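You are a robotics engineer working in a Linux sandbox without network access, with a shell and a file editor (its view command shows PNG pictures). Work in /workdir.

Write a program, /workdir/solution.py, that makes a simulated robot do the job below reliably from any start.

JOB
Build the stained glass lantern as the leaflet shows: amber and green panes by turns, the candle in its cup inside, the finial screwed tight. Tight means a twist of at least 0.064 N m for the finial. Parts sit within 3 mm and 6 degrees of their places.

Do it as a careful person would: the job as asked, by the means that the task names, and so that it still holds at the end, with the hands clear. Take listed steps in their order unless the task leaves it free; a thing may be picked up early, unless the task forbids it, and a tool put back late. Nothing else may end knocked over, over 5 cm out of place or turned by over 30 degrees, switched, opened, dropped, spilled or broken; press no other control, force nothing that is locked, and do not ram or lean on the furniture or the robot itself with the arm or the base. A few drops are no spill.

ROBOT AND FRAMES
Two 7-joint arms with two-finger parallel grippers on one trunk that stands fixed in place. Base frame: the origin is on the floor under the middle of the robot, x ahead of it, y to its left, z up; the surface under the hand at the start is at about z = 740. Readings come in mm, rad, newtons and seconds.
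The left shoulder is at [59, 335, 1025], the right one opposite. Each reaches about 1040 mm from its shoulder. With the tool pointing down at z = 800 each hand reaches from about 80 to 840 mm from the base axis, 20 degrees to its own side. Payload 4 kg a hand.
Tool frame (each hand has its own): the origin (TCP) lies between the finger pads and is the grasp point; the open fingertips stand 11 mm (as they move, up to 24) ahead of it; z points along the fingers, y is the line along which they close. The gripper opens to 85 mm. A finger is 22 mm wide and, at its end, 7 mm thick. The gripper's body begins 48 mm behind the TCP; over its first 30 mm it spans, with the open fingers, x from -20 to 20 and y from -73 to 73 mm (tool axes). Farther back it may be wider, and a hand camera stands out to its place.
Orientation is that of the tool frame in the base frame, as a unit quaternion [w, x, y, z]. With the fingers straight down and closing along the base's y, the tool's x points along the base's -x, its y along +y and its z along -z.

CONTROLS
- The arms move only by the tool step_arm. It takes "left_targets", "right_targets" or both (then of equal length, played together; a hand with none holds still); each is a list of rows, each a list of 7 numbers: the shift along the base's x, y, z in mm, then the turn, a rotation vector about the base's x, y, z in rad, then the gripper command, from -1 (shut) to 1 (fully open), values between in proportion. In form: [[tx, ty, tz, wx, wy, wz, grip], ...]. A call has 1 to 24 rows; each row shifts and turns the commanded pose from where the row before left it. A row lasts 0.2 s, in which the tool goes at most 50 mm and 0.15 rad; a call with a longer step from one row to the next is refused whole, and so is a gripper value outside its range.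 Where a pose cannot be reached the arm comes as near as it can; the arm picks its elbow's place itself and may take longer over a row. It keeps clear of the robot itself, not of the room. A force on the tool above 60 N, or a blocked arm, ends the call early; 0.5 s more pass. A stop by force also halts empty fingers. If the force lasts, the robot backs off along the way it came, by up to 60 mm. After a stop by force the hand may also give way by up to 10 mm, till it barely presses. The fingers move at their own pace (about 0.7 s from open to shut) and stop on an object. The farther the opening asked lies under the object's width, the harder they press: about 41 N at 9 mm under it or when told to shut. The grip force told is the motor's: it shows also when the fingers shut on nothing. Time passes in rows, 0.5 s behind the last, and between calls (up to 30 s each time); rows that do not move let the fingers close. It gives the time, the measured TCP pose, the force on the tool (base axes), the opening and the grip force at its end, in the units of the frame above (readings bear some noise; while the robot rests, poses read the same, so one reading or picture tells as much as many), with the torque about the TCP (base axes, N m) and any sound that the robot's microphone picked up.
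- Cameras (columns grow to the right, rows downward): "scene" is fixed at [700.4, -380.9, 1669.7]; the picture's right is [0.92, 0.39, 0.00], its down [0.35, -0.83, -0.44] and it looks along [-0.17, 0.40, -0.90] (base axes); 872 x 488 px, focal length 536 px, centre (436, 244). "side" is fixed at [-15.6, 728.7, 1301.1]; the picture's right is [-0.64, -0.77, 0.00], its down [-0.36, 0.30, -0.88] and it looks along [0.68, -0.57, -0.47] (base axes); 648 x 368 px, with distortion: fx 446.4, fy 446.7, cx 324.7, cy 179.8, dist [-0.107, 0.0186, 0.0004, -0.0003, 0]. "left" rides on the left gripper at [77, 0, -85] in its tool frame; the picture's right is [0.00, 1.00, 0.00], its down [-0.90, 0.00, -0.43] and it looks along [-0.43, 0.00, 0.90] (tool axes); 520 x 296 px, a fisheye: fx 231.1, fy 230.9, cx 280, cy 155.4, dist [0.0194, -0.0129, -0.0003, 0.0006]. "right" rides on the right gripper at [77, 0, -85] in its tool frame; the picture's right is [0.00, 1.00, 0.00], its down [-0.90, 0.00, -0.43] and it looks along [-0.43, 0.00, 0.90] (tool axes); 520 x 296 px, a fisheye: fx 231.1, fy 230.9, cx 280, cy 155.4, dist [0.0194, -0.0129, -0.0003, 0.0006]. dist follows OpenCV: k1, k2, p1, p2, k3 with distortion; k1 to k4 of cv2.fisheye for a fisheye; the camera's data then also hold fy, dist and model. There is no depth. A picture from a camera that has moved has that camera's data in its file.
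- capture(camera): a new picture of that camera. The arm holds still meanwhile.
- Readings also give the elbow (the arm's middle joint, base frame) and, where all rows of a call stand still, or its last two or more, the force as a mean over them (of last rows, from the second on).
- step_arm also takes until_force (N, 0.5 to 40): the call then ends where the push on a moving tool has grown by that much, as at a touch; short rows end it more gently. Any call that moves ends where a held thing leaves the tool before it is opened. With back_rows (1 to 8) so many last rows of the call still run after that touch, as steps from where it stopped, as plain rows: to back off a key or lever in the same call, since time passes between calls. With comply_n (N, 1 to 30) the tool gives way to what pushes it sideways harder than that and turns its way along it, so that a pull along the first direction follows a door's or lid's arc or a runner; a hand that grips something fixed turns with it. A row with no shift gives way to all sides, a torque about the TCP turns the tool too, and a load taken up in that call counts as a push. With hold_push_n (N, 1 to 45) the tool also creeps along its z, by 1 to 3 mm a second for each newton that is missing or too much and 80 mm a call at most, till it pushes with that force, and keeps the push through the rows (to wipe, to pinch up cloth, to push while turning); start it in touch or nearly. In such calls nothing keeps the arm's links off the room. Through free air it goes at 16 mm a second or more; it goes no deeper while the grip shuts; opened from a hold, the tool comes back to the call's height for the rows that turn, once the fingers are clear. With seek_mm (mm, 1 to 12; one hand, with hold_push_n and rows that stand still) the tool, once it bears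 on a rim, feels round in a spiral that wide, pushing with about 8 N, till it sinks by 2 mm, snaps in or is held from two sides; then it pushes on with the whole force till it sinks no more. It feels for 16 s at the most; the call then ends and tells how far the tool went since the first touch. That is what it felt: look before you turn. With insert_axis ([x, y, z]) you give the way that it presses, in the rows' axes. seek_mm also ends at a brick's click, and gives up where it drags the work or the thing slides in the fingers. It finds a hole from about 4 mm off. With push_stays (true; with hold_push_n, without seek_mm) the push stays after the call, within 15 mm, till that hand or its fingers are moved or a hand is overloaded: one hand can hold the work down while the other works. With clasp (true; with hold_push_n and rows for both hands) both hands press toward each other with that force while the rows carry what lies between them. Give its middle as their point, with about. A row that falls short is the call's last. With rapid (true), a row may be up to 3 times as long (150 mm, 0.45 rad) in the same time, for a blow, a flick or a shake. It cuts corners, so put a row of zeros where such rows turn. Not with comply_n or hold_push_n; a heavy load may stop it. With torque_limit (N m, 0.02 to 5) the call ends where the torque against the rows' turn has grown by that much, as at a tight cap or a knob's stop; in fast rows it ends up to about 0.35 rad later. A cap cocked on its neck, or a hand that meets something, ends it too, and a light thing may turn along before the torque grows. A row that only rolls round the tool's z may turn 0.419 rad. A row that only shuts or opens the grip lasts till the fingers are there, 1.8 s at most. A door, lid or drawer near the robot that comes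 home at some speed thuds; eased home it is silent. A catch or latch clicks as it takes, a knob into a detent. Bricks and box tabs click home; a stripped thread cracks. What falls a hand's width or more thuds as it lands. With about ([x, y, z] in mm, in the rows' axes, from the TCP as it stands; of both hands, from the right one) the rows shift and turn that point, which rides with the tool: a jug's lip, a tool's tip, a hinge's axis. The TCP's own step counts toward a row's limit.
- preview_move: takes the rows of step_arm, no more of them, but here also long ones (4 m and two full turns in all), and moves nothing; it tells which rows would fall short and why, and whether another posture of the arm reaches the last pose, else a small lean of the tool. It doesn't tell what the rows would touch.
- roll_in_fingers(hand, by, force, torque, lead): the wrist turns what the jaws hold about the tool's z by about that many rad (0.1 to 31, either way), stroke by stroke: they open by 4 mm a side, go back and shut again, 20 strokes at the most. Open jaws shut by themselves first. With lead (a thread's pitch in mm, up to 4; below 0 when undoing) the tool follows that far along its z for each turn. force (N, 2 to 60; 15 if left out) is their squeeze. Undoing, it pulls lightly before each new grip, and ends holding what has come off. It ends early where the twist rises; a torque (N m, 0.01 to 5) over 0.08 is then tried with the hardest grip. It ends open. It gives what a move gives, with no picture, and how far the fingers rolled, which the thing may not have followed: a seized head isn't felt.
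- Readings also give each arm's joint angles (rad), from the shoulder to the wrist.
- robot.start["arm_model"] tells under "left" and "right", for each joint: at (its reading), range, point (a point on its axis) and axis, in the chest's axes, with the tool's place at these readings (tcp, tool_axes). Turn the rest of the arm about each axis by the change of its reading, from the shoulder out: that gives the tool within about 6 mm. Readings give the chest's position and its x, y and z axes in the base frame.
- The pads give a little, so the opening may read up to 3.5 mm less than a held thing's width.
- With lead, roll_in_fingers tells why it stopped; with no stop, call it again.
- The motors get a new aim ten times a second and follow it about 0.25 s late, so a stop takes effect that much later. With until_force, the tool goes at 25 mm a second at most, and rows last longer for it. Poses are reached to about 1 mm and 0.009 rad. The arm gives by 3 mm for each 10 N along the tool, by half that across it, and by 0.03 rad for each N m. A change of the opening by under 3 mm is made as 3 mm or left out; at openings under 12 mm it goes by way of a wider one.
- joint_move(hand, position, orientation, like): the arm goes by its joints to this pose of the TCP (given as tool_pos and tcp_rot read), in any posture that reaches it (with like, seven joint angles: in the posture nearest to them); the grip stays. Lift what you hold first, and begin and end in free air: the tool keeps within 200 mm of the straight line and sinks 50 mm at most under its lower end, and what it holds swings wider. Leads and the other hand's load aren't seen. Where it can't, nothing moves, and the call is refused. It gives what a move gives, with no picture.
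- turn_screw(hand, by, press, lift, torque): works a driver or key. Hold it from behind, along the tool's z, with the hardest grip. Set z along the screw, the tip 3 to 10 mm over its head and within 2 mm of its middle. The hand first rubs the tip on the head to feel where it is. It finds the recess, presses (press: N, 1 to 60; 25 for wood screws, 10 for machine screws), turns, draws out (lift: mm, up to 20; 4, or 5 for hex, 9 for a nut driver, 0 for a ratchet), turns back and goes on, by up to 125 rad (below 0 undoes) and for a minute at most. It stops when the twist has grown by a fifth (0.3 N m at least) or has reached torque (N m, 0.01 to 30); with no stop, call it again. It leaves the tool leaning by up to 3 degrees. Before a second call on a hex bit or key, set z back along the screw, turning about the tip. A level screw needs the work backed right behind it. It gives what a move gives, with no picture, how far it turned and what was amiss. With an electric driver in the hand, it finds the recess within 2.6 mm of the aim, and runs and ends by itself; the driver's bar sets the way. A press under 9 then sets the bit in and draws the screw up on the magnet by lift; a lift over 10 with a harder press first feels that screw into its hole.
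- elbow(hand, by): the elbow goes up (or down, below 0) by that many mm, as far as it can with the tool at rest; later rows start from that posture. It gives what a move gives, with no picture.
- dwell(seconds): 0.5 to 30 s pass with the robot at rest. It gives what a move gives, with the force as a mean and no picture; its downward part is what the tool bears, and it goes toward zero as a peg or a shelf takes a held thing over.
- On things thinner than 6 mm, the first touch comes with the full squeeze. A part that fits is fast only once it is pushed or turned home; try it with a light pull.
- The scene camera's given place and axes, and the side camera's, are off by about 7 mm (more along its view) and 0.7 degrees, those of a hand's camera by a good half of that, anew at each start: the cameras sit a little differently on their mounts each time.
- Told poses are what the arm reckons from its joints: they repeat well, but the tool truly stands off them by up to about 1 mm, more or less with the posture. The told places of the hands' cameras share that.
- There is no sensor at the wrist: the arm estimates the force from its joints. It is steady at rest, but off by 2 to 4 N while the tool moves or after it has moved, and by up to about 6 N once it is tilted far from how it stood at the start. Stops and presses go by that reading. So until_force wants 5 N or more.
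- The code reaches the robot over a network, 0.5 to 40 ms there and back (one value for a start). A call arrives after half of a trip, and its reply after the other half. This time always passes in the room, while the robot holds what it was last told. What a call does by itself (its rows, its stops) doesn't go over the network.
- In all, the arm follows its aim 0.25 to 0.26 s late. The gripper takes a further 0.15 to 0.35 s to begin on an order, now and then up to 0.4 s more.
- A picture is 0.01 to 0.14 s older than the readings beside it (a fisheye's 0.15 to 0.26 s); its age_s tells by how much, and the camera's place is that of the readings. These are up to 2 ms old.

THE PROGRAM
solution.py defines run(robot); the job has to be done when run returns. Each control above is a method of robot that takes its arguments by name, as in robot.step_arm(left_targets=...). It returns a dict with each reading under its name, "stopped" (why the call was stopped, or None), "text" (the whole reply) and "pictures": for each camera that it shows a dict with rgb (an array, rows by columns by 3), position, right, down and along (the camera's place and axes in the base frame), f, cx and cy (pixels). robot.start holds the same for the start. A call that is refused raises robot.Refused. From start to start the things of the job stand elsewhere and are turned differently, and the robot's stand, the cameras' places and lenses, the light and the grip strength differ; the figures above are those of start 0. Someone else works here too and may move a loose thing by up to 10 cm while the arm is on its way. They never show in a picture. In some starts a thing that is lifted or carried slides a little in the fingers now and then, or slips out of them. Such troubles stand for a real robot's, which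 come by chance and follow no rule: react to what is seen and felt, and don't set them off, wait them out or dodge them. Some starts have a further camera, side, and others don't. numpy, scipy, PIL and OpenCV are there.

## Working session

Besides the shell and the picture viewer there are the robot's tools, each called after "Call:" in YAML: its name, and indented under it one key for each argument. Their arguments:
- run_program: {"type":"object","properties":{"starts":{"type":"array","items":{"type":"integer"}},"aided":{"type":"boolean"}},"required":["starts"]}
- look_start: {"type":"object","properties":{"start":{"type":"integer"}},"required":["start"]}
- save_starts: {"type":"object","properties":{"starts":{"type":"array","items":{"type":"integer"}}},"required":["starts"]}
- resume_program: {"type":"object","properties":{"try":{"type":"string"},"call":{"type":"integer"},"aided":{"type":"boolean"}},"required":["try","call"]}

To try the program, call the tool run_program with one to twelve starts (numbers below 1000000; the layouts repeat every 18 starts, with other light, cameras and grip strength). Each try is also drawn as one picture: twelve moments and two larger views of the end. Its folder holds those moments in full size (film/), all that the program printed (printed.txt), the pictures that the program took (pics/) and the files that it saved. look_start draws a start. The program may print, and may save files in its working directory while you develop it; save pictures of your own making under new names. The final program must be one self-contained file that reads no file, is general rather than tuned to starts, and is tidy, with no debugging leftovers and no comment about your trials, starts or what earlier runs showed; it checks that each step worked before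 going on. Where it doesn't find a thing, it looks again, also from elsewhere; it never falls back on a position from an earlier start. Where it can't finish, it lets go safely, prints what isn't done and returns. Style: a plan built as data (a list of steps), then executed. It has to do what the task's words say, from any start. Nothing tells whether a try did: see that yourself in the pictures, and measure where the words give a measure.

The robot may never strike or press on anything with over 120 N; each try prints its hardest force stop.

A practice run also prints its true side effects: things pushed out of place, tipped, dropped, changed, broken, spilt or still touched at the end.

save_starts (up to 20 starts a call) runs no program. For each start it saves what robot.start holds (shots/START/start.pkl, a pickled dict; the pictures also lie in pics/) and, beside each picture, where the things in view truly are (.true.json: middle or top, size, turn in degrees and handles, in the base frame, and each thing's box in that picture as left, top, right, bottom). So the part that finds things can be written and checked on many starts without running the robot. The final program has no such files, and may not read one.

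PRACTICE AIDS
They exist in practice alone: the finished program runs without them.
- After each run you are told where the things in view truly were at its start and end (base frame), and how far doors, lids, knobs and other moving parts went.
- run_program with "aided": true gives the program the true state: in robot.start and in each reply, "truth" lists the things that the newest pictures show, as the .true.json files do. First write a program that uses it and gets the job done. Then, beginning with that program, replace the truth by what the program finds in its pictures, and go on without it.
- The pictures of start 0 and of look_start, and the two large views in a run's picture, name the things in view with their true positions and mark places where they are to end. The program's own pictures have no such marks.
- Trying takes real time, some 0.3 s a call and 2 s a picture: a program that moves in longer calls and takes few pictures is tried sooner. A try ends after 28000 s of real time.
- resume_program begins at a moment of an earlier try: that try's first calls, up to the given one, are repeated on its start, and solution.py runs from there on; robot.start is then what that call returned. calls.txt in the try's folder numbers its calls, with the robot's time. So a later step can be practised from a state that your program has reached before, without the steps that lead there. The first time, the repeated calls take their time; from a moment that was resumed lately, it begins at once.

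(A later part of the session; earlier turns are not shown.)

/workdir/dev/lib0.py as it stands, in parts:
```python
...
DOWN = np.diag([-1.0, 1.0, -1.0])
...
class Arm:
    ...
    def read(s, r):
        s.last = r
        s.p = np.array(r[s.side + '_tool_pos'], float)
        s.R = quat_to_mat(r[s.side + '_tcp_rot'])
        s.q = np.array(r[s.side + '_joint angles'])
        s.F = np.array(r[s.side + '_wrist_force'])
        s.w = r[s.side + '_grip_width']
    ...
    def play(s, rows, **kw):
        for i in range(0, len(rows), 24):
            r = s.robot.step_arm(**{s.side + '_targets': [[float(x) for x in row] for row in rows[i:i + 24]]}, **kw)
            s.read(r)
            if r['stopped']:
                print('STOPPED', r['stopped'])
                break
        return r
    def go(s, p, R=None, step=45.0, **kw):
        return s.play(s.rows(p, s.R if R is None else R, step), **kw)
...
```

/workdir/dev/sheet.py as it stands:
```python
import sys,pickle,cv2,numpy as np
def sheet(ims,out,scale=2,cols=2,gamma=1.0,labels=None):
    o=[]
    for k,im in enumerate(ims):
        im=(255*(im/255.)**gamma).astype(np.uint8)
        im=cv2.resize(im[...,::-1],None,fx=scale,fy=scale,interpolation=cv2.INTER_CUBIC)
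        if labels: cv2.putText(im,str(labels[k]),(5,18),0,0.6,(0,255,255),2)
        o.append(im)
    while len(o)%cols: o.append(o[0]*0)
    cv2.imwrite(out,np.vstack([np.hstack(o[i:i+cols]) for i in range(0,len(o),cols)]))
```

View /workdir/tmp/e0.png

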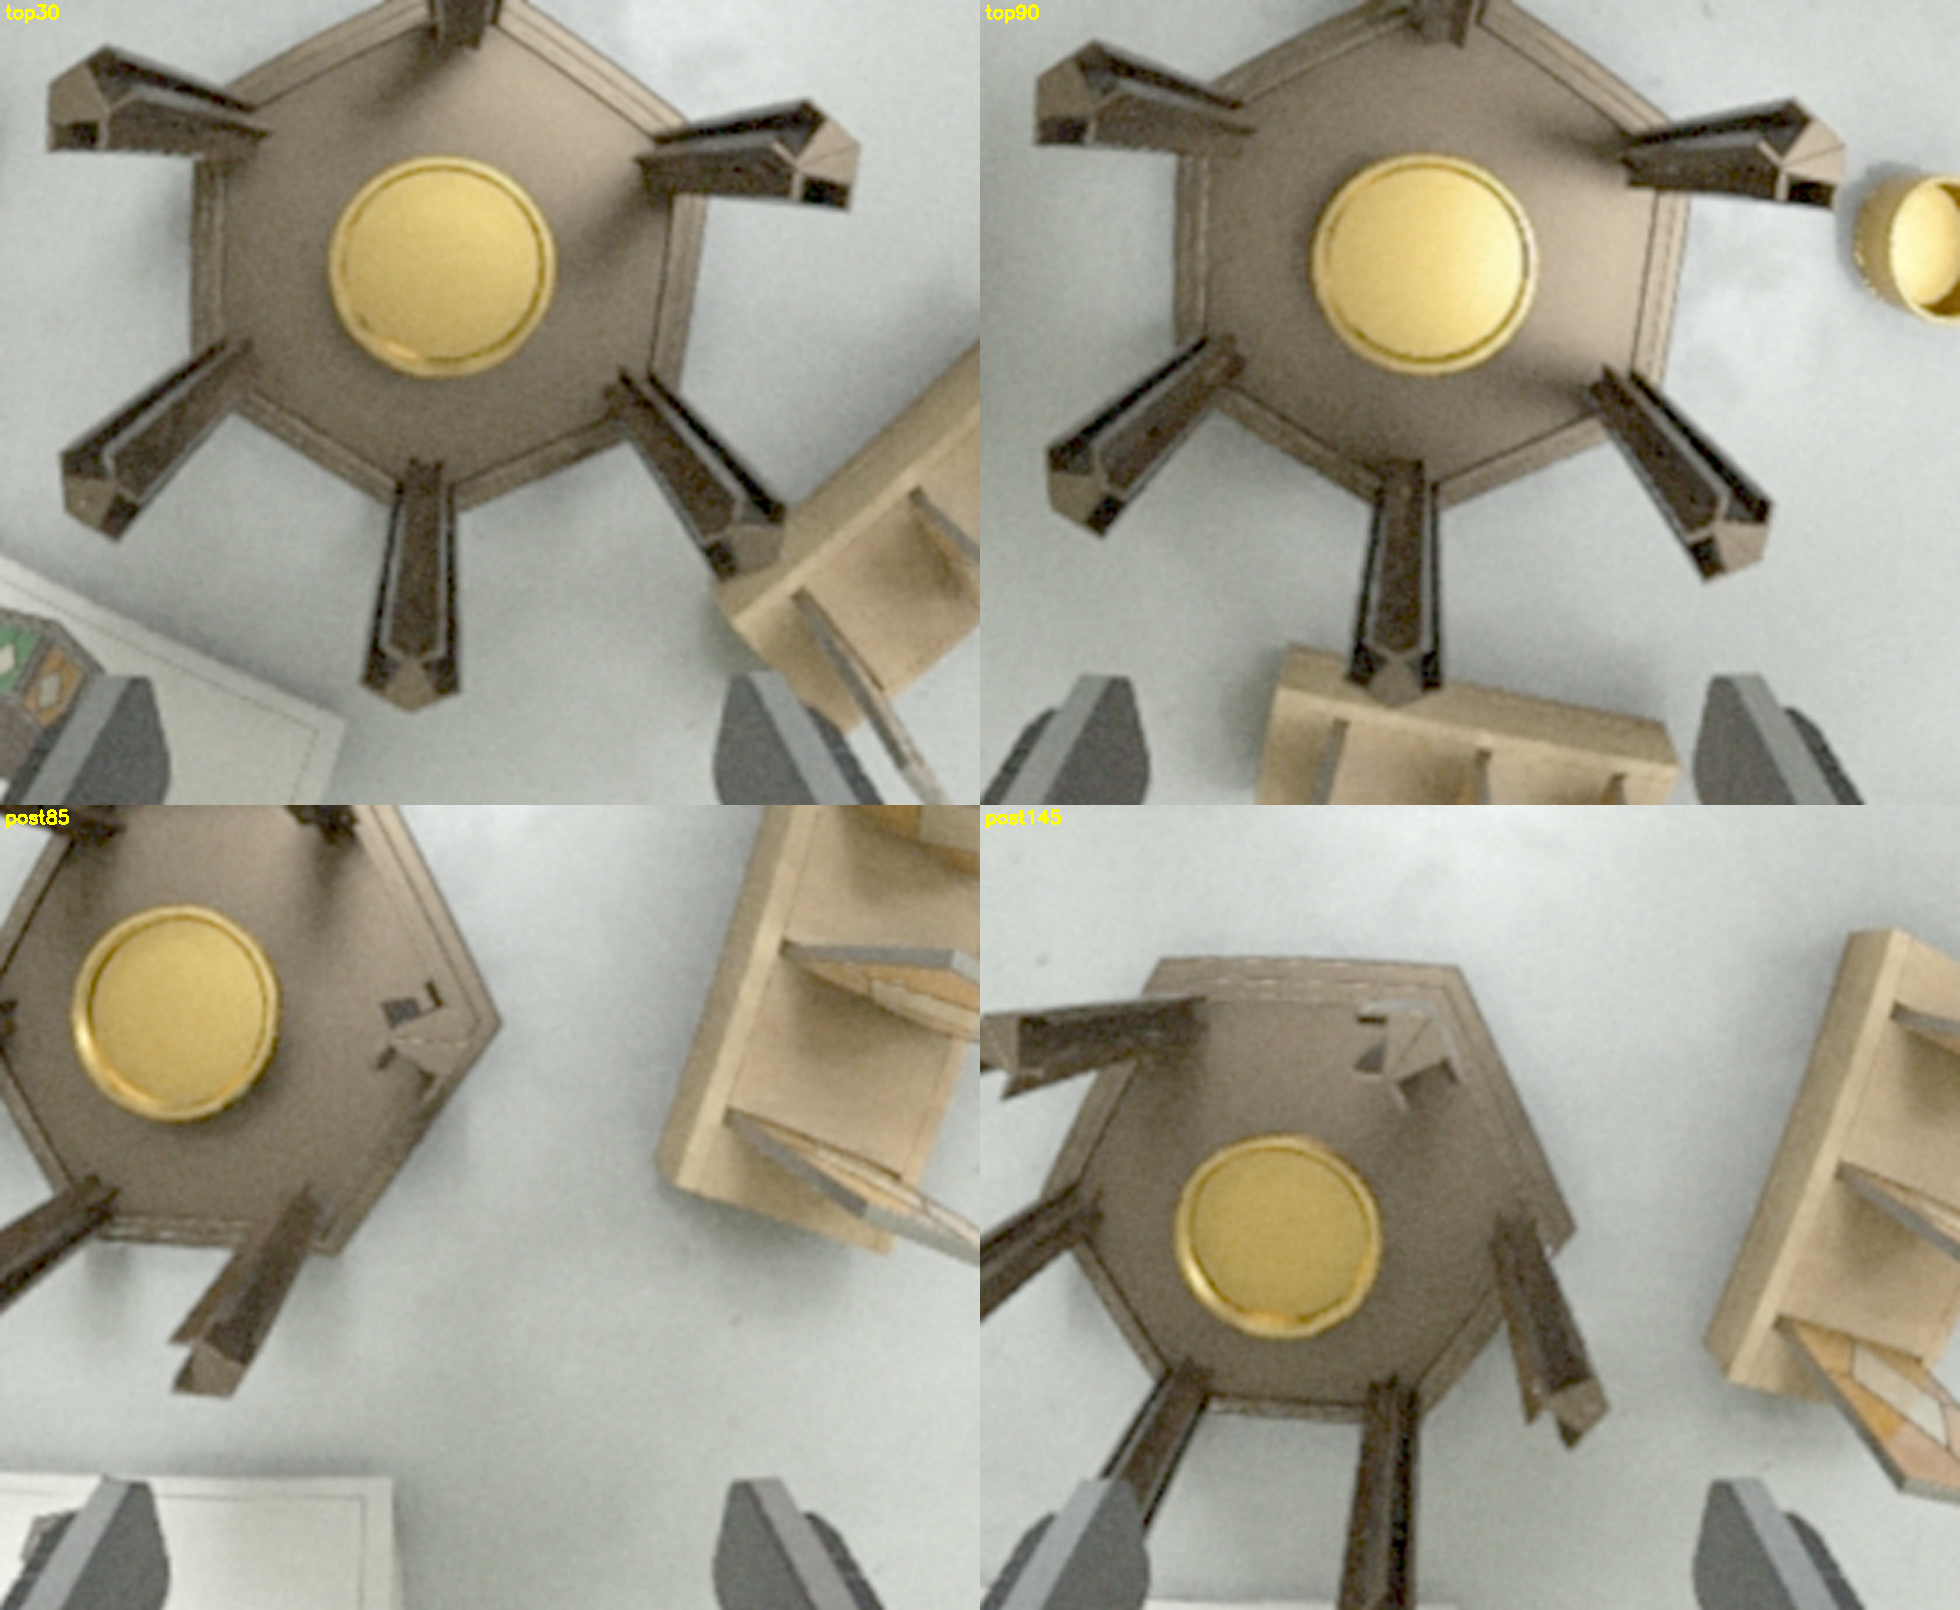

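```bash
cd /workdir && cat > dev/geo.py <<'EOF'
import numpy as np, cv2, pickle
from scipy.spatial.transform import Rotation as Rot
from scipy.optimize import least_squares
from scipy.ndimage import map_coordinates
def rv(w): return Rot.from_rotvec(w).as_matrix()
def rz(a): return rv([0,0,a])
class Cam:
    def __init__(s,pic,cal=np.zeros(6)):
        s.pic=pic; s.rgb=pic['rgb']
        R=np.array([pic['right'],pic['down'],pic['along']]).T
        u,_,v=np.linalg.svd(R); s.R0=u@v; s.C0=np.array(pic['position'],float)
        s.set(cal)
    def set(s,cal,d=np.zeros(6)):
        s.C=s.C0+s.R0@cal[:3]+d[:3]; s.R=rv(d[3:])@s.R0@rv(cal[3:]); return s
    def proj(s,X):
        p=s.pic; Y=(np.asarray(X,float)-s.C)@s.R
        r=np.hypot(Y[...,0],Y[...,1])+1e-9; t=np.arctan2(r,Y[...,2]); k=p['dist']; t2=t*t
        d=t*(1+t2*(k[0]+t2*(k[1]+t2*(k[2]+t2*k[3]))))/r
        return np.stack([p['cx']+p['f']*d*Y[...,0],p['cy']+p['fy']*d*Y[...,1]],-1)
    def ray(s,uv):
        p=s.pic; uv=np.asarray(uv,float); x=(uv[...,0]-p['cx'])/p['f']; y=(uv[...,1]-p['cy'])/p['fy']
        d=np.hypot(x,y)+1e-12; t=d.copy(); k=p['dist']
        for _ in range(8):
            t2=t*t; t=d/(1+t2*(k[0]+t2*(k[1]+t2*(k[2]+t2*k[3]))))
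        return np.stack([np.sin(t)*x/d,np.sin(t)*y/d,np.cos(t)],-1)@s.R.T
    def sample(s,X,img=None):
        uv=s.proj(X).astype(np.float32)
        return cv2.remap(s.rgb if img is None else img,uv[...,0],uv[...,1],cv2.INTER_CUBIC)
EOF
cat > dev/sift_ba.py <<'EOF'
import sys; sys.path.insert(0,'dev')
from geo import *
from scipy.sparse import lil_matrix
def calibrate(log, free=True):
    cams=[Cam(e['pic']) for e in log]
    sift=cv2.SIFT_create(contrastThreshold=0.02,enable_precise_upscale=True)
    F=[]
    for c in cams:
        g=cv2.cvtColor(c.rgb,cv2.COLOR_RGB2GRAY)
        k,d=sift.detectAndCompute(g,None)
        uv=np.array([x.pt for x in k]); F.append((uv,d,np.array([x.size for x in k])))
    M=[]
    bf=cv2.BFMatcher()
    for i in range(len(cams)):
        for j in range(i):
            if np.linalg.norm(cams[i].C-cams[j].C)<20: continue
            for a,b in bf.knnMatch(F[i][1],F[j][1],2):
                if a.distance<0.7*b.distance and F[i][2][a.queryIdx]<5:
                    M.append((i,j,*F[i][0][a.queryIdx],*F[j][0][a.trainIdx]))
    M=np.array(M); I=M[:,0].astype(int); J=M[:,1].astype(int)
    n=len(cams)
    def res(x,M,I,J):
        cal=x[:6]*[1,1,1,.01,.01,.01]; D=x[6:-2].reshape(-1,6)*[1,1,1,.01,.01,.01]; off=x[-2:]
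        ra=np.zeros((len(M),3)); rb=ra.copy()
        for k,c in enumerate(cams):
            c.set(cal,D[k]); ra[I==k]=c.ray(M[I==k,2:4]+off); rb[J==k]=c.ray(M[J==k,4:6]+off)
        C=np.array([c.C for c in cams]); b=C[J]-C[I]
        e=np.einsum('ij,ij->i',np.cross(ra,rb),b)
        s=np.sqrt((np.cross(rb,b)**2).sum(1)+(np.cross(ra,b)**2).sum(1))
        return e/s*231
    x=np.zeros(6+6*n+2)
    keep=np.ones(len(M),bool)
    for th,sd in ((12,.01),(4,.01),(2,.01),(1.0,.01),(1.0,.2),(0.8,.2)):
        r=res(x,M,I,J); keep=abs(r)<th
        f=lambda x:np.r_[res(x,M[keep],I[keep],J[keep])/0.3,x[:3]/5,x[3:6]/1,(x[6:-2].reshape(-1,6)/[sd,sd,sd,sd*.3,sd*.3,sd*.3]).ravel(),x[-2:]/1]
        x=least_squares(f,x,loss='soft_l1',max_nfev=10).x
        r=res(x,M,I,J); print(th,keep.sum(),len(M),np.round(np.median(abs(r[keep])),3),np.round(x[:6],2),x[-2:].round(2))
    print('pose dev',x[6:-2].reshape(-1,6).std(0).round(3))
    return x
if __name__=='__main__':
    log=pickle.load(open('runs/004_start0/log.pkl','rb'))[:30]
    x=calibrate(log)
    np.save('tmp/cal004.npy',x)
EOF
time python3 dev/sift_ba.py
```

```text
12 8167 20606 0.479 [ 0.42  0.2   1.72  1.19 -1.14  0.49] [4.44 2.64]
4 6774 20606 0.336 [ 0.6   0.28  1.78  1.21 -1.12  0.43] [4.43 2.61]
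2 6169 20606 0.283 [ 0.83  0.51  1.96  1.21 -1.11  0.45] [4.26 2.38]
1.0 5417 20606 0.223 [ 1.11  1.16  2.    0.87 -0.65  0.41] [3.08 1.24]
1.0 5454 20606 0.181 [ 1.36  1.43  1.73  0.93 -0.33  0.28] [2.27 1.31]
0.8 5313 20606 0.17 [ 1.47  1.6   1.64  0.88 -0.23  0.28] [1.95 1.09]
pose dev [0.23  0.206 0.249 0.06  0.138 0.069]
real	1m8.916s
user	1m21.607s
sys	0m0.421s
```

```bash
cd /workdir && cat > dev/ortho.py <<'EOF'
import sys; sys.path.insert(0,'dev')
from geo import *
log=pickle.load(open('runs/004_start0/log.pkl','rb'))[:30]
x=np.load('tmp/cal004.npy'); cal=x[:6]*[1,1,1,.01,.01,.01]; D=x[6:-2].reshape(-1,6)*[1,1,1,.01,.01,.01]
cams=[]
for k,e in enumerate(log):
    p=dict(e['pic']); p['cx']-=x[-2]; p['cy']-=x[-1]
    cams.append(Cam(p).set(cal,D[k]))
g=np.arange(-90,90,0.25); X,Y=np.meshgrid(g,g)
outs=[]
for z in (743,752,780,855):
    P=np.stack([X,Y,0*X],-1)@rz(np.radians(85)).T+[646,88,z]
    S=[]
    for c in cams[1:22:2]:
        S.append(c.sample(P).astype(float))
    m=np.median(S,0)
    im=(255*(m/255)**0.6).astype(np.uint8)[...,::-1].copy()
    for t in range(-80,81,20):
        cv2.circle(im,(int((t+90)*4),360),2,(0,0,255),-1); cv2.circle(im,(360,int((t+90)*4)),2,(0,0,255),-1)
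    outs.append(im)
cv2.imwrite('tmp/e0.png',np.vstack([np.hstack(outs[:2]),np.hstack(outs[2:])]))
EOF
python3 dev/ortho.py
```

```text
(no output)
```

View /workdir/tmp/e0.png

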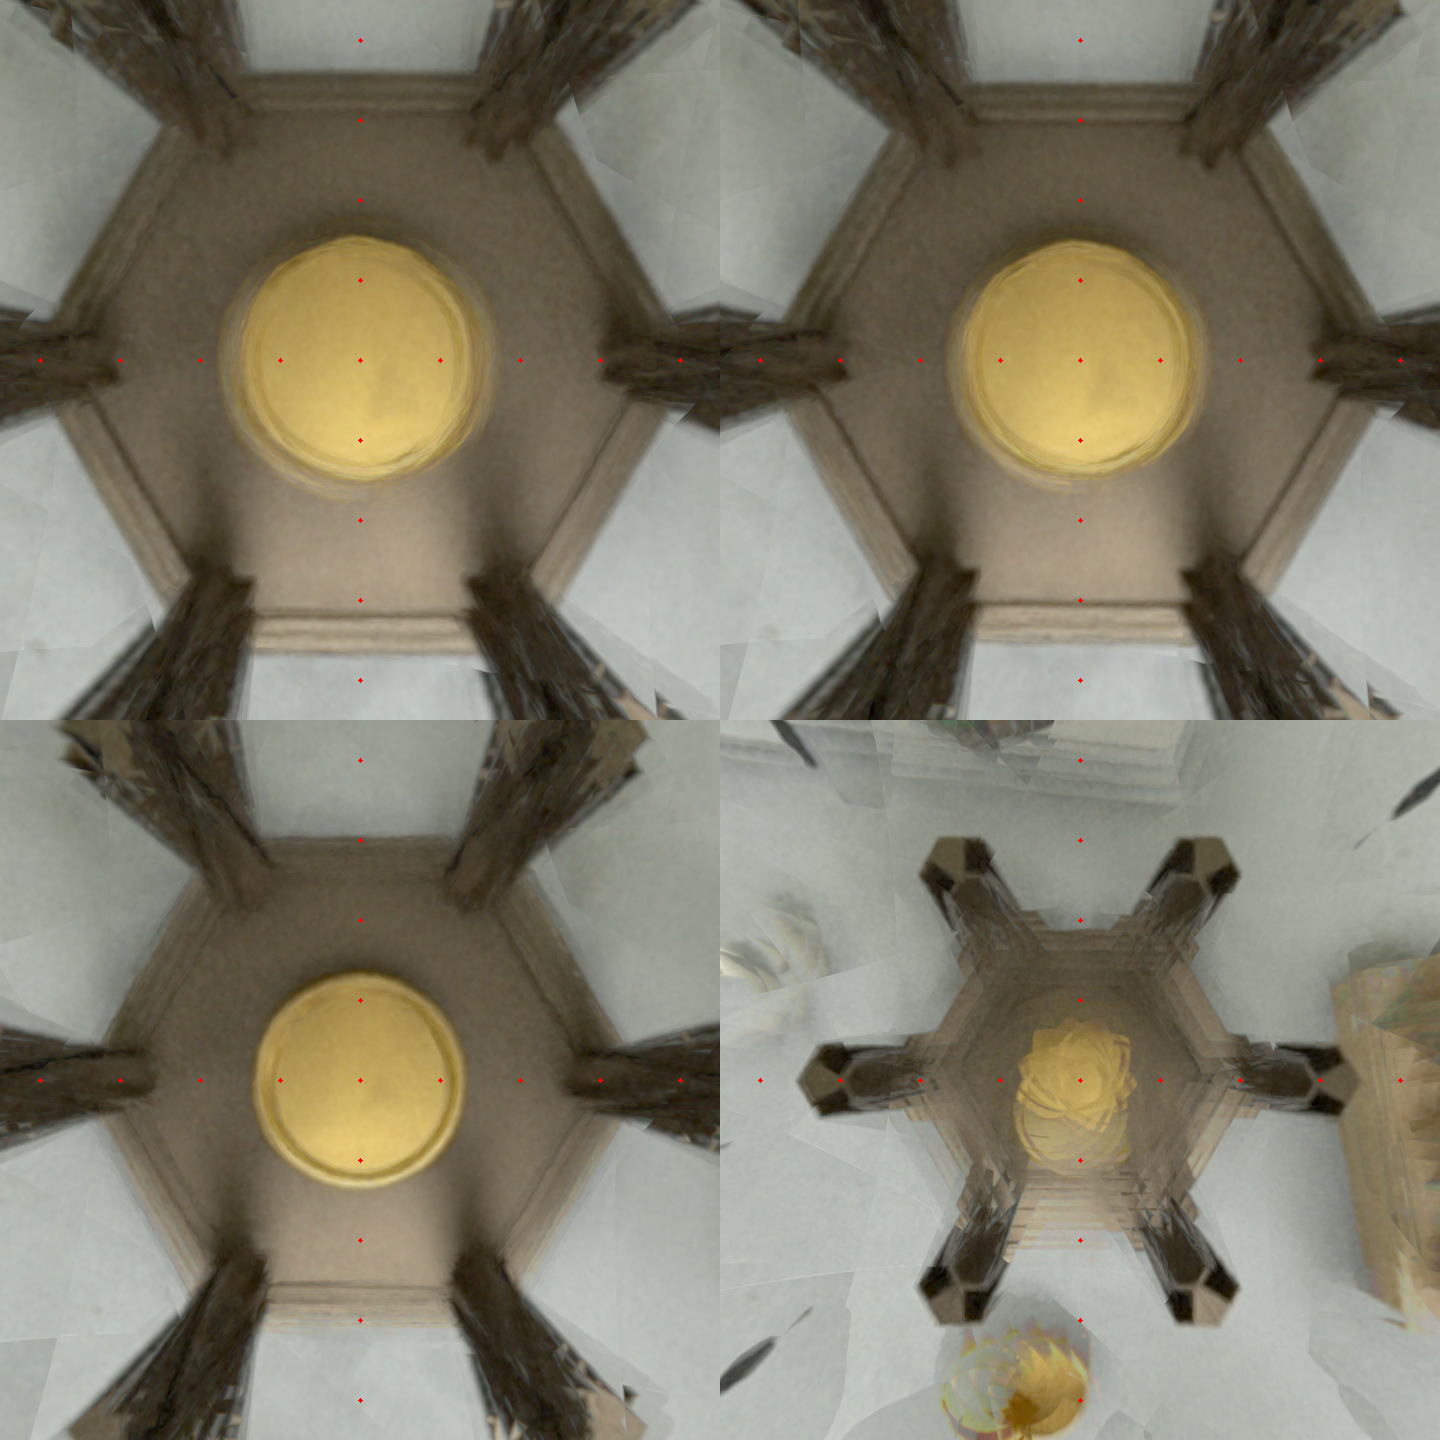

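```bash
cd /workdir && cat > dev/ortho2.py <<'EOF'
exec(open('dev/ortho.py').read().split('g=np.arange')[0])
# face frame: n outward (rows), t along face (cols)
t=np.arange(18,42,1/30); n=np.arange(44,66,1/30); T,N=np.meshgrid(t,n)
outs=[]
for z in (853.5,855):
  S=[]
  for k in range(6):
    for m in (1,-1):
      P=np.stack([N,m*T,0*T],-1)@rz(np.radians(85+30+60*k)).T+[645.9,87.9,z]
      for c in cams[1:24:2]+cams[22:24]:
        uv=c.proj(P[300,300])
        if 20<uv[0]<500 and 10<uv[1]<190: S.append(c.sample(P).astype(np.float32))
  m=np.mean(S,0)
  im=np.clip(255*(m/140)**0.8,0,255).astype(np.uint8)[...,::-1].copy()
  for a in range(18,42,2):
    cv2.putText(im,str(a),(int((a-18)*30)-8,14),0,0.4,(0,0,255))
    for b in range(44,66,2):
      cv2.circle(im,(int((a-18)*30),int((b-44)*30)),1,(0,0,255),-1)
      if a==18: cv2.putText(im,str(b),(2,int((b-44)*30)+4),0,0.4,(0,0,255))
  outs.append(im)
cv2.imwrite('tmp/e0.png',np.hstack(outs))
EOF
python3 dev/ortho2.py
```

```text
(no output)
```

View /workdir/tmp/e0.png

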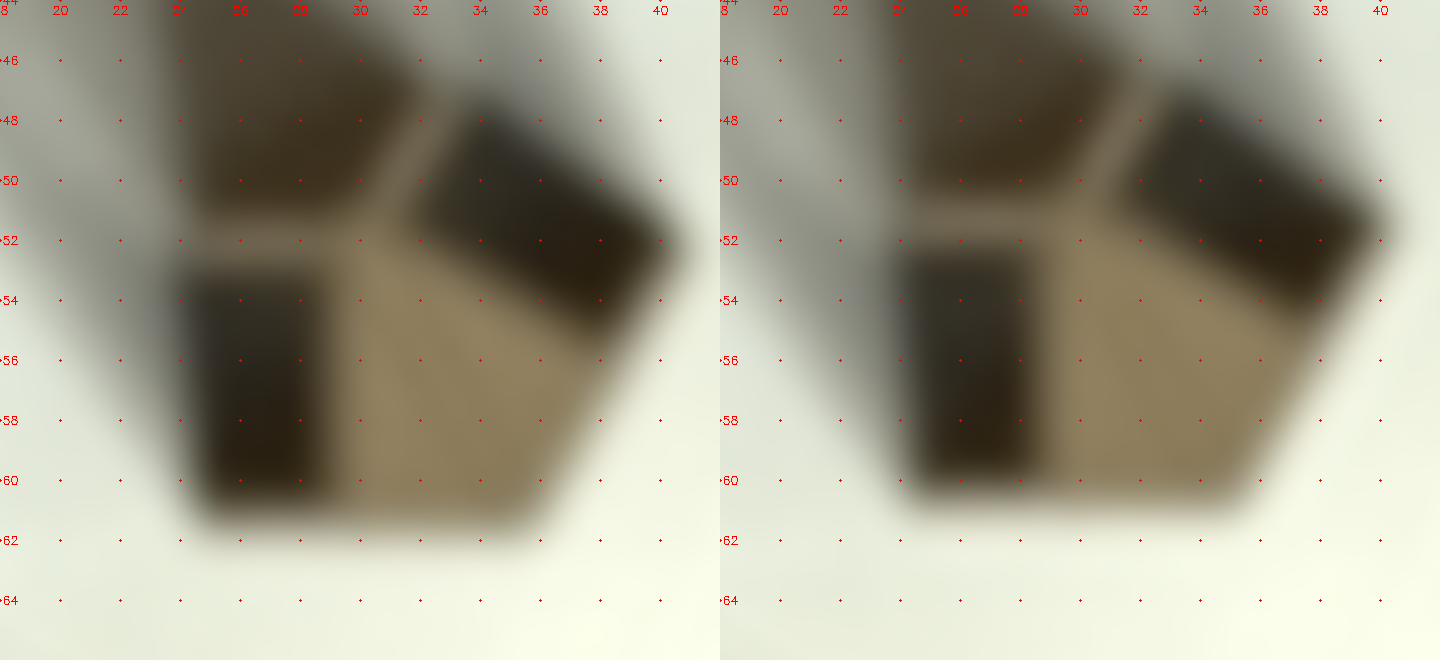

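```bash
cd /workdir && cat > dev/ortho2.py <<'EOF'
exec(open('dev/ortho.py').read().split('g=np.arange')[0])
t=np.arange(18,42,1/20); n=np.arange(44,66,1/20); T,N=np.meshgrid(t,n)
outs=[]
z=855
for lo,hi in ((66,100),(50,66),(30,50)):
  S=[]
  for k in range(6):
    for m in (1,-1):
      Rk=rz(np.radians(85+30+60*k))
      P=np.stack([N,m*T,0*T],-1)@Rk.T+[645.9,87.9,z]
      for c in cams[0:29]:
        uv=c.proj(P[200,200]); cl=(c.C-[646,88,855])@Rk
        if 20<uv[0]<500 and 10<uv[1]<190 and lo<cl[0]<hi and m*cl[1]<45: S.append(c.sample(P).astype(np.float32)); 
  print(len(S))
  m=np.mean(S,0)
  im=np.clip(255*(m/140)**0.8,0,255).astype(np.uint8)[...,::-1].copy()
  for a in range(18,42,2):
    cv2.putText(im,str(a),(int((a-18)*20)-8,14),0,0.4,(0,0,255))
    for b in range(44,66,2):
      cv2.circle(im,(int((a-18)*20),int((b-44)*20)),1,(0,0,255),-1)
      if a==18: cv2.putText(im,str(b),(2,int((b-44)*20)+4),0,0.4,(0,0,255))
  outs.append(im)
cv2.imwrite('tmp/e0.png',np.hstack(outs))
EOF
python3 dev/ortho2.py
```

```text
25
18
13
```

View /workdir/tmp/e0.png

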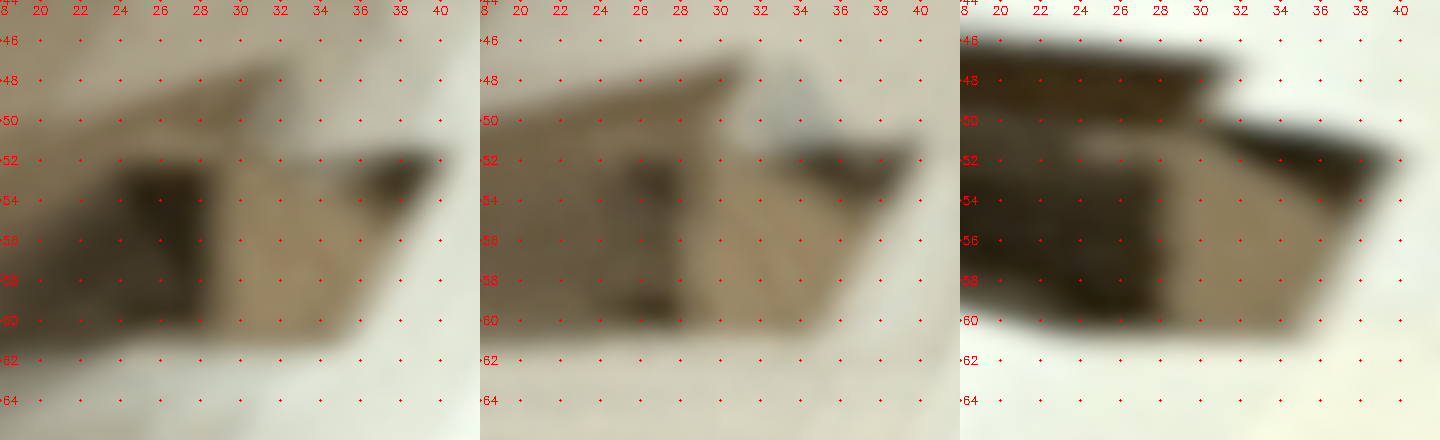

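```bash
cd /workdir && cat > dev/explore3.py <<'EOF'
def ry(a): return Rot.from_rotvec([0, a, 0]).as_matrix()
def run(robot):
    L, Rr = Arm(robot, 'left'), Arm(robot, 'right')
    log = []
    rad = np.radians
    def snap(a, tag, cam=None):
        a.play([[0, 0, 0, 0, 0, 0, a.grip]])
        r = robot.capture(camera=cam or a.side)
        pic = r['pictures'][cam or a.side]
        o = Rr if a is L else L
        log.append(dict(tag=tag, side=a.side, p=a.p, R=a.R, pic=pic, w=a.w, q=a.q, other=(o.p, o.R, o.w)))
        print(tag, a.p, a.q, a.w)
    Rr.go([420, -330, 1050], rz(rad(-90)) @ DOWN)
    # right tool level, pointing to +y, camera on top
    R = rz(rad(-90)) @ ry(rad(50)) @ DOWN
    Rr.go([420, -300, 1000], R)
    R = rz(rad(-90)) @ ry(rad(100)) @ DOWN
    Rr.go([420, -200, 930], R)
    L.go([420, 60, 900], DOWN); snap(Rr, 'hand')
    L.go([420, 60, 900], rz(rad(90)) @ DOWN); snap(Rr, 'hand90')
    L.grip = 0.1; L.play([[0, 0, 0, 0, 0, 0, L.grip]]); snap(Rr, 'hand90')
    L.grip = -1; L.play([[0, 0, 0, 0, 0, 0, L.grip]]); snap(Rr, 'hand90')
    L.go([420, 60, 900], rz(rad(180)) @ DOWN); snap(Rr, 'hand180')
    L.go([420, 60, 900], rz(rad(270)) @ DOWN); snap(Rr, 'hand270')
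    # small steps
    for d in (0.3, 0.3, 0.3, 0.3, -0.3, -0.3, -0.3, -0.3, 1, 1, -1, -1, 0, 0):
        r = L.play([[d, 0, 0, 0, 0, 0, -1]]); print(d, L.p, L.F, r['left_wrist_torque'], r['time_s'])
    for d in (30, -30, 30, -30, 30, -30):
        r = L.play([[d, d, 0, 0, 0, 0, -1]]); print(d, L.p, L.F, r['left_wrist_torque'], r['time_s'])
        r = robot.dwell(seconds=0.5); L.read(r); print(' dwell', L.p, L.F, r['left_wrist_torque'], r['time_s'])
    print(r['text'])
    print(robot.preview_move(left_targets=[[100, 0, 0, 0, 0, 0, 1], [500, 0, 0, 0, 0, 0, 1]]))
    print(robot.preview_move(left_targets=[[100, 0, 0, 0, 0, 0, 1], [0, 0, 0, 0, 0, 2, 1]]))
    print(robot.preview_move(left_targets=[[100, 0, 0, 0, 0, 0, 1]]))
    pickle.dump(log, open('log.pkl', 'wb'))
EOF
cat dev/lib0.py dev/explore3.py > solution.py
```

```text
(no output)
```

Call:
run_program:
  starts: [0]

```text
start 0: the program ran to its end; ended at 45 s after 50 calls; force stops 0; side effects: none; picture: runs/005_start0/film.png
truly, at the start (base frame, mm): lantern frame middle [646.0, 88.0, 797.0], turned 85.0 degrees; candle cup middle [494.0, 74.0, 752.0], turned -109.0 degrees; lantern candle middle [682.0, -71.0, 761.0], turned -141.0 degrees; amber pane middle [589.0, 280.0, 798.0], turned -105.0 degrees; amber pane middle [636.0, 267.0, 798.0], turned -105.0 degrees; amber pane middle [682.0, 255.0, 798.0], turned -105.0 degrees; green pane middle [563.0, -201.0, 798.0], turned -117.0 degrees; green pane middle [606.0, -224.0, 798.0], turned -117.0 degrees; green pane middle [648.0, -246.0, 798.0], turned -117.0 degrees; lantern roof middle [519.0, 448.0, 778.0], turned 81.0 degrees; finial middle [725.0, -253.0, 752.0], turned 68.0 degrees; pane rack middle [634.0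, 268.0, 754.0], turned -105.0 degrees; pane rack middle [604.0, -223.0, 754.0], turned -117.0 degrees
truly, at the end (base frame, mm): lantern frame middle [646.0, 88.0, 797.0], turned 85.0 degrees; candle cup middle [494.0, 74.0, 752.0], turned -109.0 degrees; lantern candle middle [682.0, -71.0, 761.0], turned -141.0 degrees; amber pane middle [589.0, 280.0, 798.0], turned -105.0 degrees; amber pane middle [636.0, 267.0, 798.0], turned -105.0 degrees; amber pane middle [682.0, 255.0, 798.0], turned -105.0 degrees; green pane middle [563.0, -201.0, 798.0], turned -117.0 degrees; green pane middle [606.0, -224.0, 798.0], turned -117.0 degrees; green pane middle [648.0, -246.0, 798.0], turned -117.0 degrees; lantern roof middle [519.0, 448.0, 778.0], turned 81.0 degrees; finial middle [725.0, -253.0, 752.0], turned 68.0 degrees; pane rack middle [604.0, -223.0, 754.0], turned -117.0 degrees; pane rack middle [634.0, 268.0, 754.0], turned -105.0 degrees
0.27, 0.03] 35.3
 dwell [450.1  90.7 899.1] [ 1.  -3.   0.5] [0.47, 0.19, 0.16] 36.3
-30 [420.9  61.1 898.8] [-0.3 -2.7  1. ] [0.54, -0.07, -0.08] 37.0
 dwell [420.1  61.  898.9] [-0.1 -3.1  1.1] [0.52, 0.07, -0.04] 38.1
30 [449.9  90.2 898.9] [ 1.1 -0.9 -0.1] [0.08, 0.22, 0.1] 38.8
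 dwell [450.1  90.7 898.8] [ 0.8 -1.5 -0.4] [0.13, 0.12, -0.16] 39.8
-30 [420.2  60.9 898.7] [-0.2  0.6  1.1] [-0.04, 0.04, 0.03] 40.5
 dwell [420.3  60.7 898.9] [-0.5  0.7  1. ] [-0.15, -0.04, -0.02] 41.6
30 [450.5  90.2 899.1] [-1.6 -0.4 -0.8] [0.05, -0.31, 0.04] 42.3
 dwell [450.3  90.5 899.1] [-1.8 -0.2  0. ] [-0.05, -0.34, 0.08] 43.3
-30 [420.6  60.8 898.9] [-0.2 -2.2  1.1] [0.3, 0.03, 0.05] 44.0
 dwell [420.   60.8 899.1] [-1.1 -1.7  1.4] [0.32, -0.18, 0.01] 45.1
time_s: 45.1
left_tool_pos: [420.0, 60.8, 899.1]
left_tcp_rot: [0.0, 0.709, 0.705, 0.001]
left_wrist_force: [-1.1, -1.7, 1.4]
left_mean force: [-1.03, -1.64, 1.36]
left_wrist_torque: [0.32, -0.18, 0.01]
left_grip_width: 0.0
left_finger_force: 33.1
left_joint angles: [1.058, 0.536, 0.618, 1.74, -0.36, 0.983, -1.868]
left_elbow: [172.9, 143.0, 1385.1]
right_tool_pos: [420.3, -286.4, 990.2]
right_tcp_rot: [-0.336, 0.622, 0.625, 0.332]
right_wrist_force: [-0.4, -0.8, -0.7]
right_mean force: [-0.37, -0.85, -0.68]
right_wrist_torque: [0.22, -0.13, -0.15]
right_grip_width: 85.2
right_finger_force: 0.1
right_joint angles: [-1.107, 0.698, -0.876, 1.857, -0.452, 1.168, 2.108]
right_elbow: [172.0, -571.9, 1350.1]
chest position: [-0.1, -0.2, 1024.8]
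chest axes: [[1.0, 0.0, 0.0], [0.0, 1.0, 0.0], [0.0, 0.0, 1.0]]
hardest press of base, trunk or arm so far: 32 N
stops so far: 1
{'stopped': None, 'text': 'left hand would fall short: row 2 (row 2: joint 4 at its end (1 is at the shoulder); short by 300.0 mm and 0.0 rad; no clear posture reaches the last pose from here)', 'left hand would fall short': 'row 2 (row 2: joint 4 at its end (1 is at the shoulder); short by 300.0 mm and 0.0 rad; no clear posture reaches the last pose from here)', 'pictures': {}}
{'stopped': None, 'text': 'left hand would fall short: row 2 (row 2: joint 6, 7 at its end (1 is at the shoulder); short by 0.0 mm and 0.14 rad; another posture of the arm reaches the last pose)', 'left hand would fall short': 'row 2 (row 2: joint 6, 7 at its end (1 is at the shoulder); short by 0.0 mm and 0.14 rad; another posture of the arm reaches the last pose)', 'pictures': {}}
{'stopped': None, 'text': 'every row is in reach', 'every row is in reach': '', 'pictures': {}}
```

```bash
cd /workdir; cat runs/005_start0/printed.txt | head -30; cat runs/005_start0/calls.txt | head -8; python3 -c "
import sys; sys.path.insert(0,'dev')
from sheet import *
log=pickle.load(open('runs/005_start0/log.pkl','rb'))
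sheet([e['pic']['rgb'] for e in log],f'tmp/e0.png',1.5,2,0.7,[e['tag'] for e in log])
"
```

```text
STOPPED stopped in row 3 (right hand): the arm was blocked (upper arm on something outside); the commanded pose is now the measured one
hand [ 420.4 -286.4  990.2] [-1.107  0.698 -0.876  1.857 -0.452  1.168  2.107] 85.2
hand90 [ 420.3 -286.4  990.2] [-1.107  0.698 -0.876  1.857 -0.452  1.168  2.108] 85.2
hand90 [ 420.3 -286.4  990.2] [-1.107  0.698 -0.876  1.857 -0.452  1.168  2.108] 85.2
hand90 [ 420.3 -286.4  990.2] [-1.107  0.698 -0.876  1.857 -0.452  1.168  2.108] 85.2
hand180 [ 420.3 -286.5  990.2] [-1.107  0.698 -0.876  1.857 -0.452  1.168  2.108] 85.2
hand270 [ 420.3 -286.4  990.2] [-1.107  0.698 -0.876  1.857 -0.452  1.168  2.108] 85.2
0.3 [420.6  60.6 898.7] [-0.4 -1.6  0.2] [0.23, 0.09, -0.13] 25.1
0.3 [420.6  60.6 898.7] [-0.5 -1.7  0.2] [0.23, 0.09, -0.13] 25.9
0.3 [420.6  60.6 898.7] [-0.4 -1.6  0.3] [0.23, 0.1, -0.13] 26.6
0.3 [421.4  60.9 898.9] [-0.2 -1.5 -0.2] [0.18, -0.06, -0.03] 27.3
-0.3 [421.3  60.9 898.8] [-0.2 -1.6 -0.1] [0.19, -0.07, -0.02] 28.0
-0.3 [420.3  60.5 898.7] [ 0.3 -1.3 -0.4] [0.13, 0.02, -0.07] 28.8
-0.3 [420.4  60.5 898.8] [ 0.3 -1.3 -0.4] [0.13, 0.02, -0.07] 29.5
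-0.3 [420.4  60.5 898.7] [ 0.3 -1.2 -0.4] [0.12, 0.02, -0.07] 30.2
1 [420.3  60.5 898.7] [ 0.3 -1.3 -0.4] [0.14, 0.03, -0.07] 30.9
1 [422.4  60.2 899.1] [-0.4 -0.3 -0.3] [-0.01, -0.13, 0.05] 31.7
-1 [420.7  60.6 899.1] [-0.4 -0.4  0.2] [0.03, 0.05, -0.14] 32.4
-1 [419.9  60.3 898.9] [ 0.2 -0.6  0.3] [-0.07, 0.04, -0.07] 33.1
0 [420.   60.3 899. ] [ 0.2 -0.7  0.3] [-0.05, 0.05, -0.06] 33.8
0 [420.   60.3 898.9] [ 0.2 -0.7  0.2] [-0.05, 0.05, -0.06] 34.6
30 [450.1  90.6 899.2] [ 1.8 -2.6  0.4] [0.35, 0.27, 0.03] 35.3
 dwell [450.1  90.7 899.1] [ 1.  -3.   0.5] [0.47, 0.19, 0.16] 36.3
-30 [420.9  61.1 898.8] [-0.3 -2.7  1. ] [0.54, -0.07, -0.08] 37.0
 dwell [420.1  61.  898.9] [-0.1 -3.1  1.1] [0.52, 0.07, -0.04] 38.1
30 [449.9  90.2 898.9] [ 1.1 -0.9 -0.1] [0.08, 0.22, 0.1] 38.8
 dwell [450.1  90.7 898.8] [ 0.8 -1.5 -0.4] [0.13, 0.12, -0.16] 39.8
-30 [420.2  60.9 898.7] [-0.2  0.6  1.1] [-0.04, 0.04, 0.03] 40.5
 dwell [420.3  60.7 898.9] [-0.5  0.7  1. ] [-0.15, -0.04, -0.02] 41.6
30 [450.5  90.2 899.1] [-1.6 -0.4 -0.8] [0.05, -0.31, 0.04] 42.3
1 3.0 s step_arm
2 5.0 s step_arm
3 6.8 s step_arm
4 8.4 s step_arm
5 9.2 s step_arm
6 9.2 s capture
7 12.1 s step_arm
8 12.8 s step_arm
```

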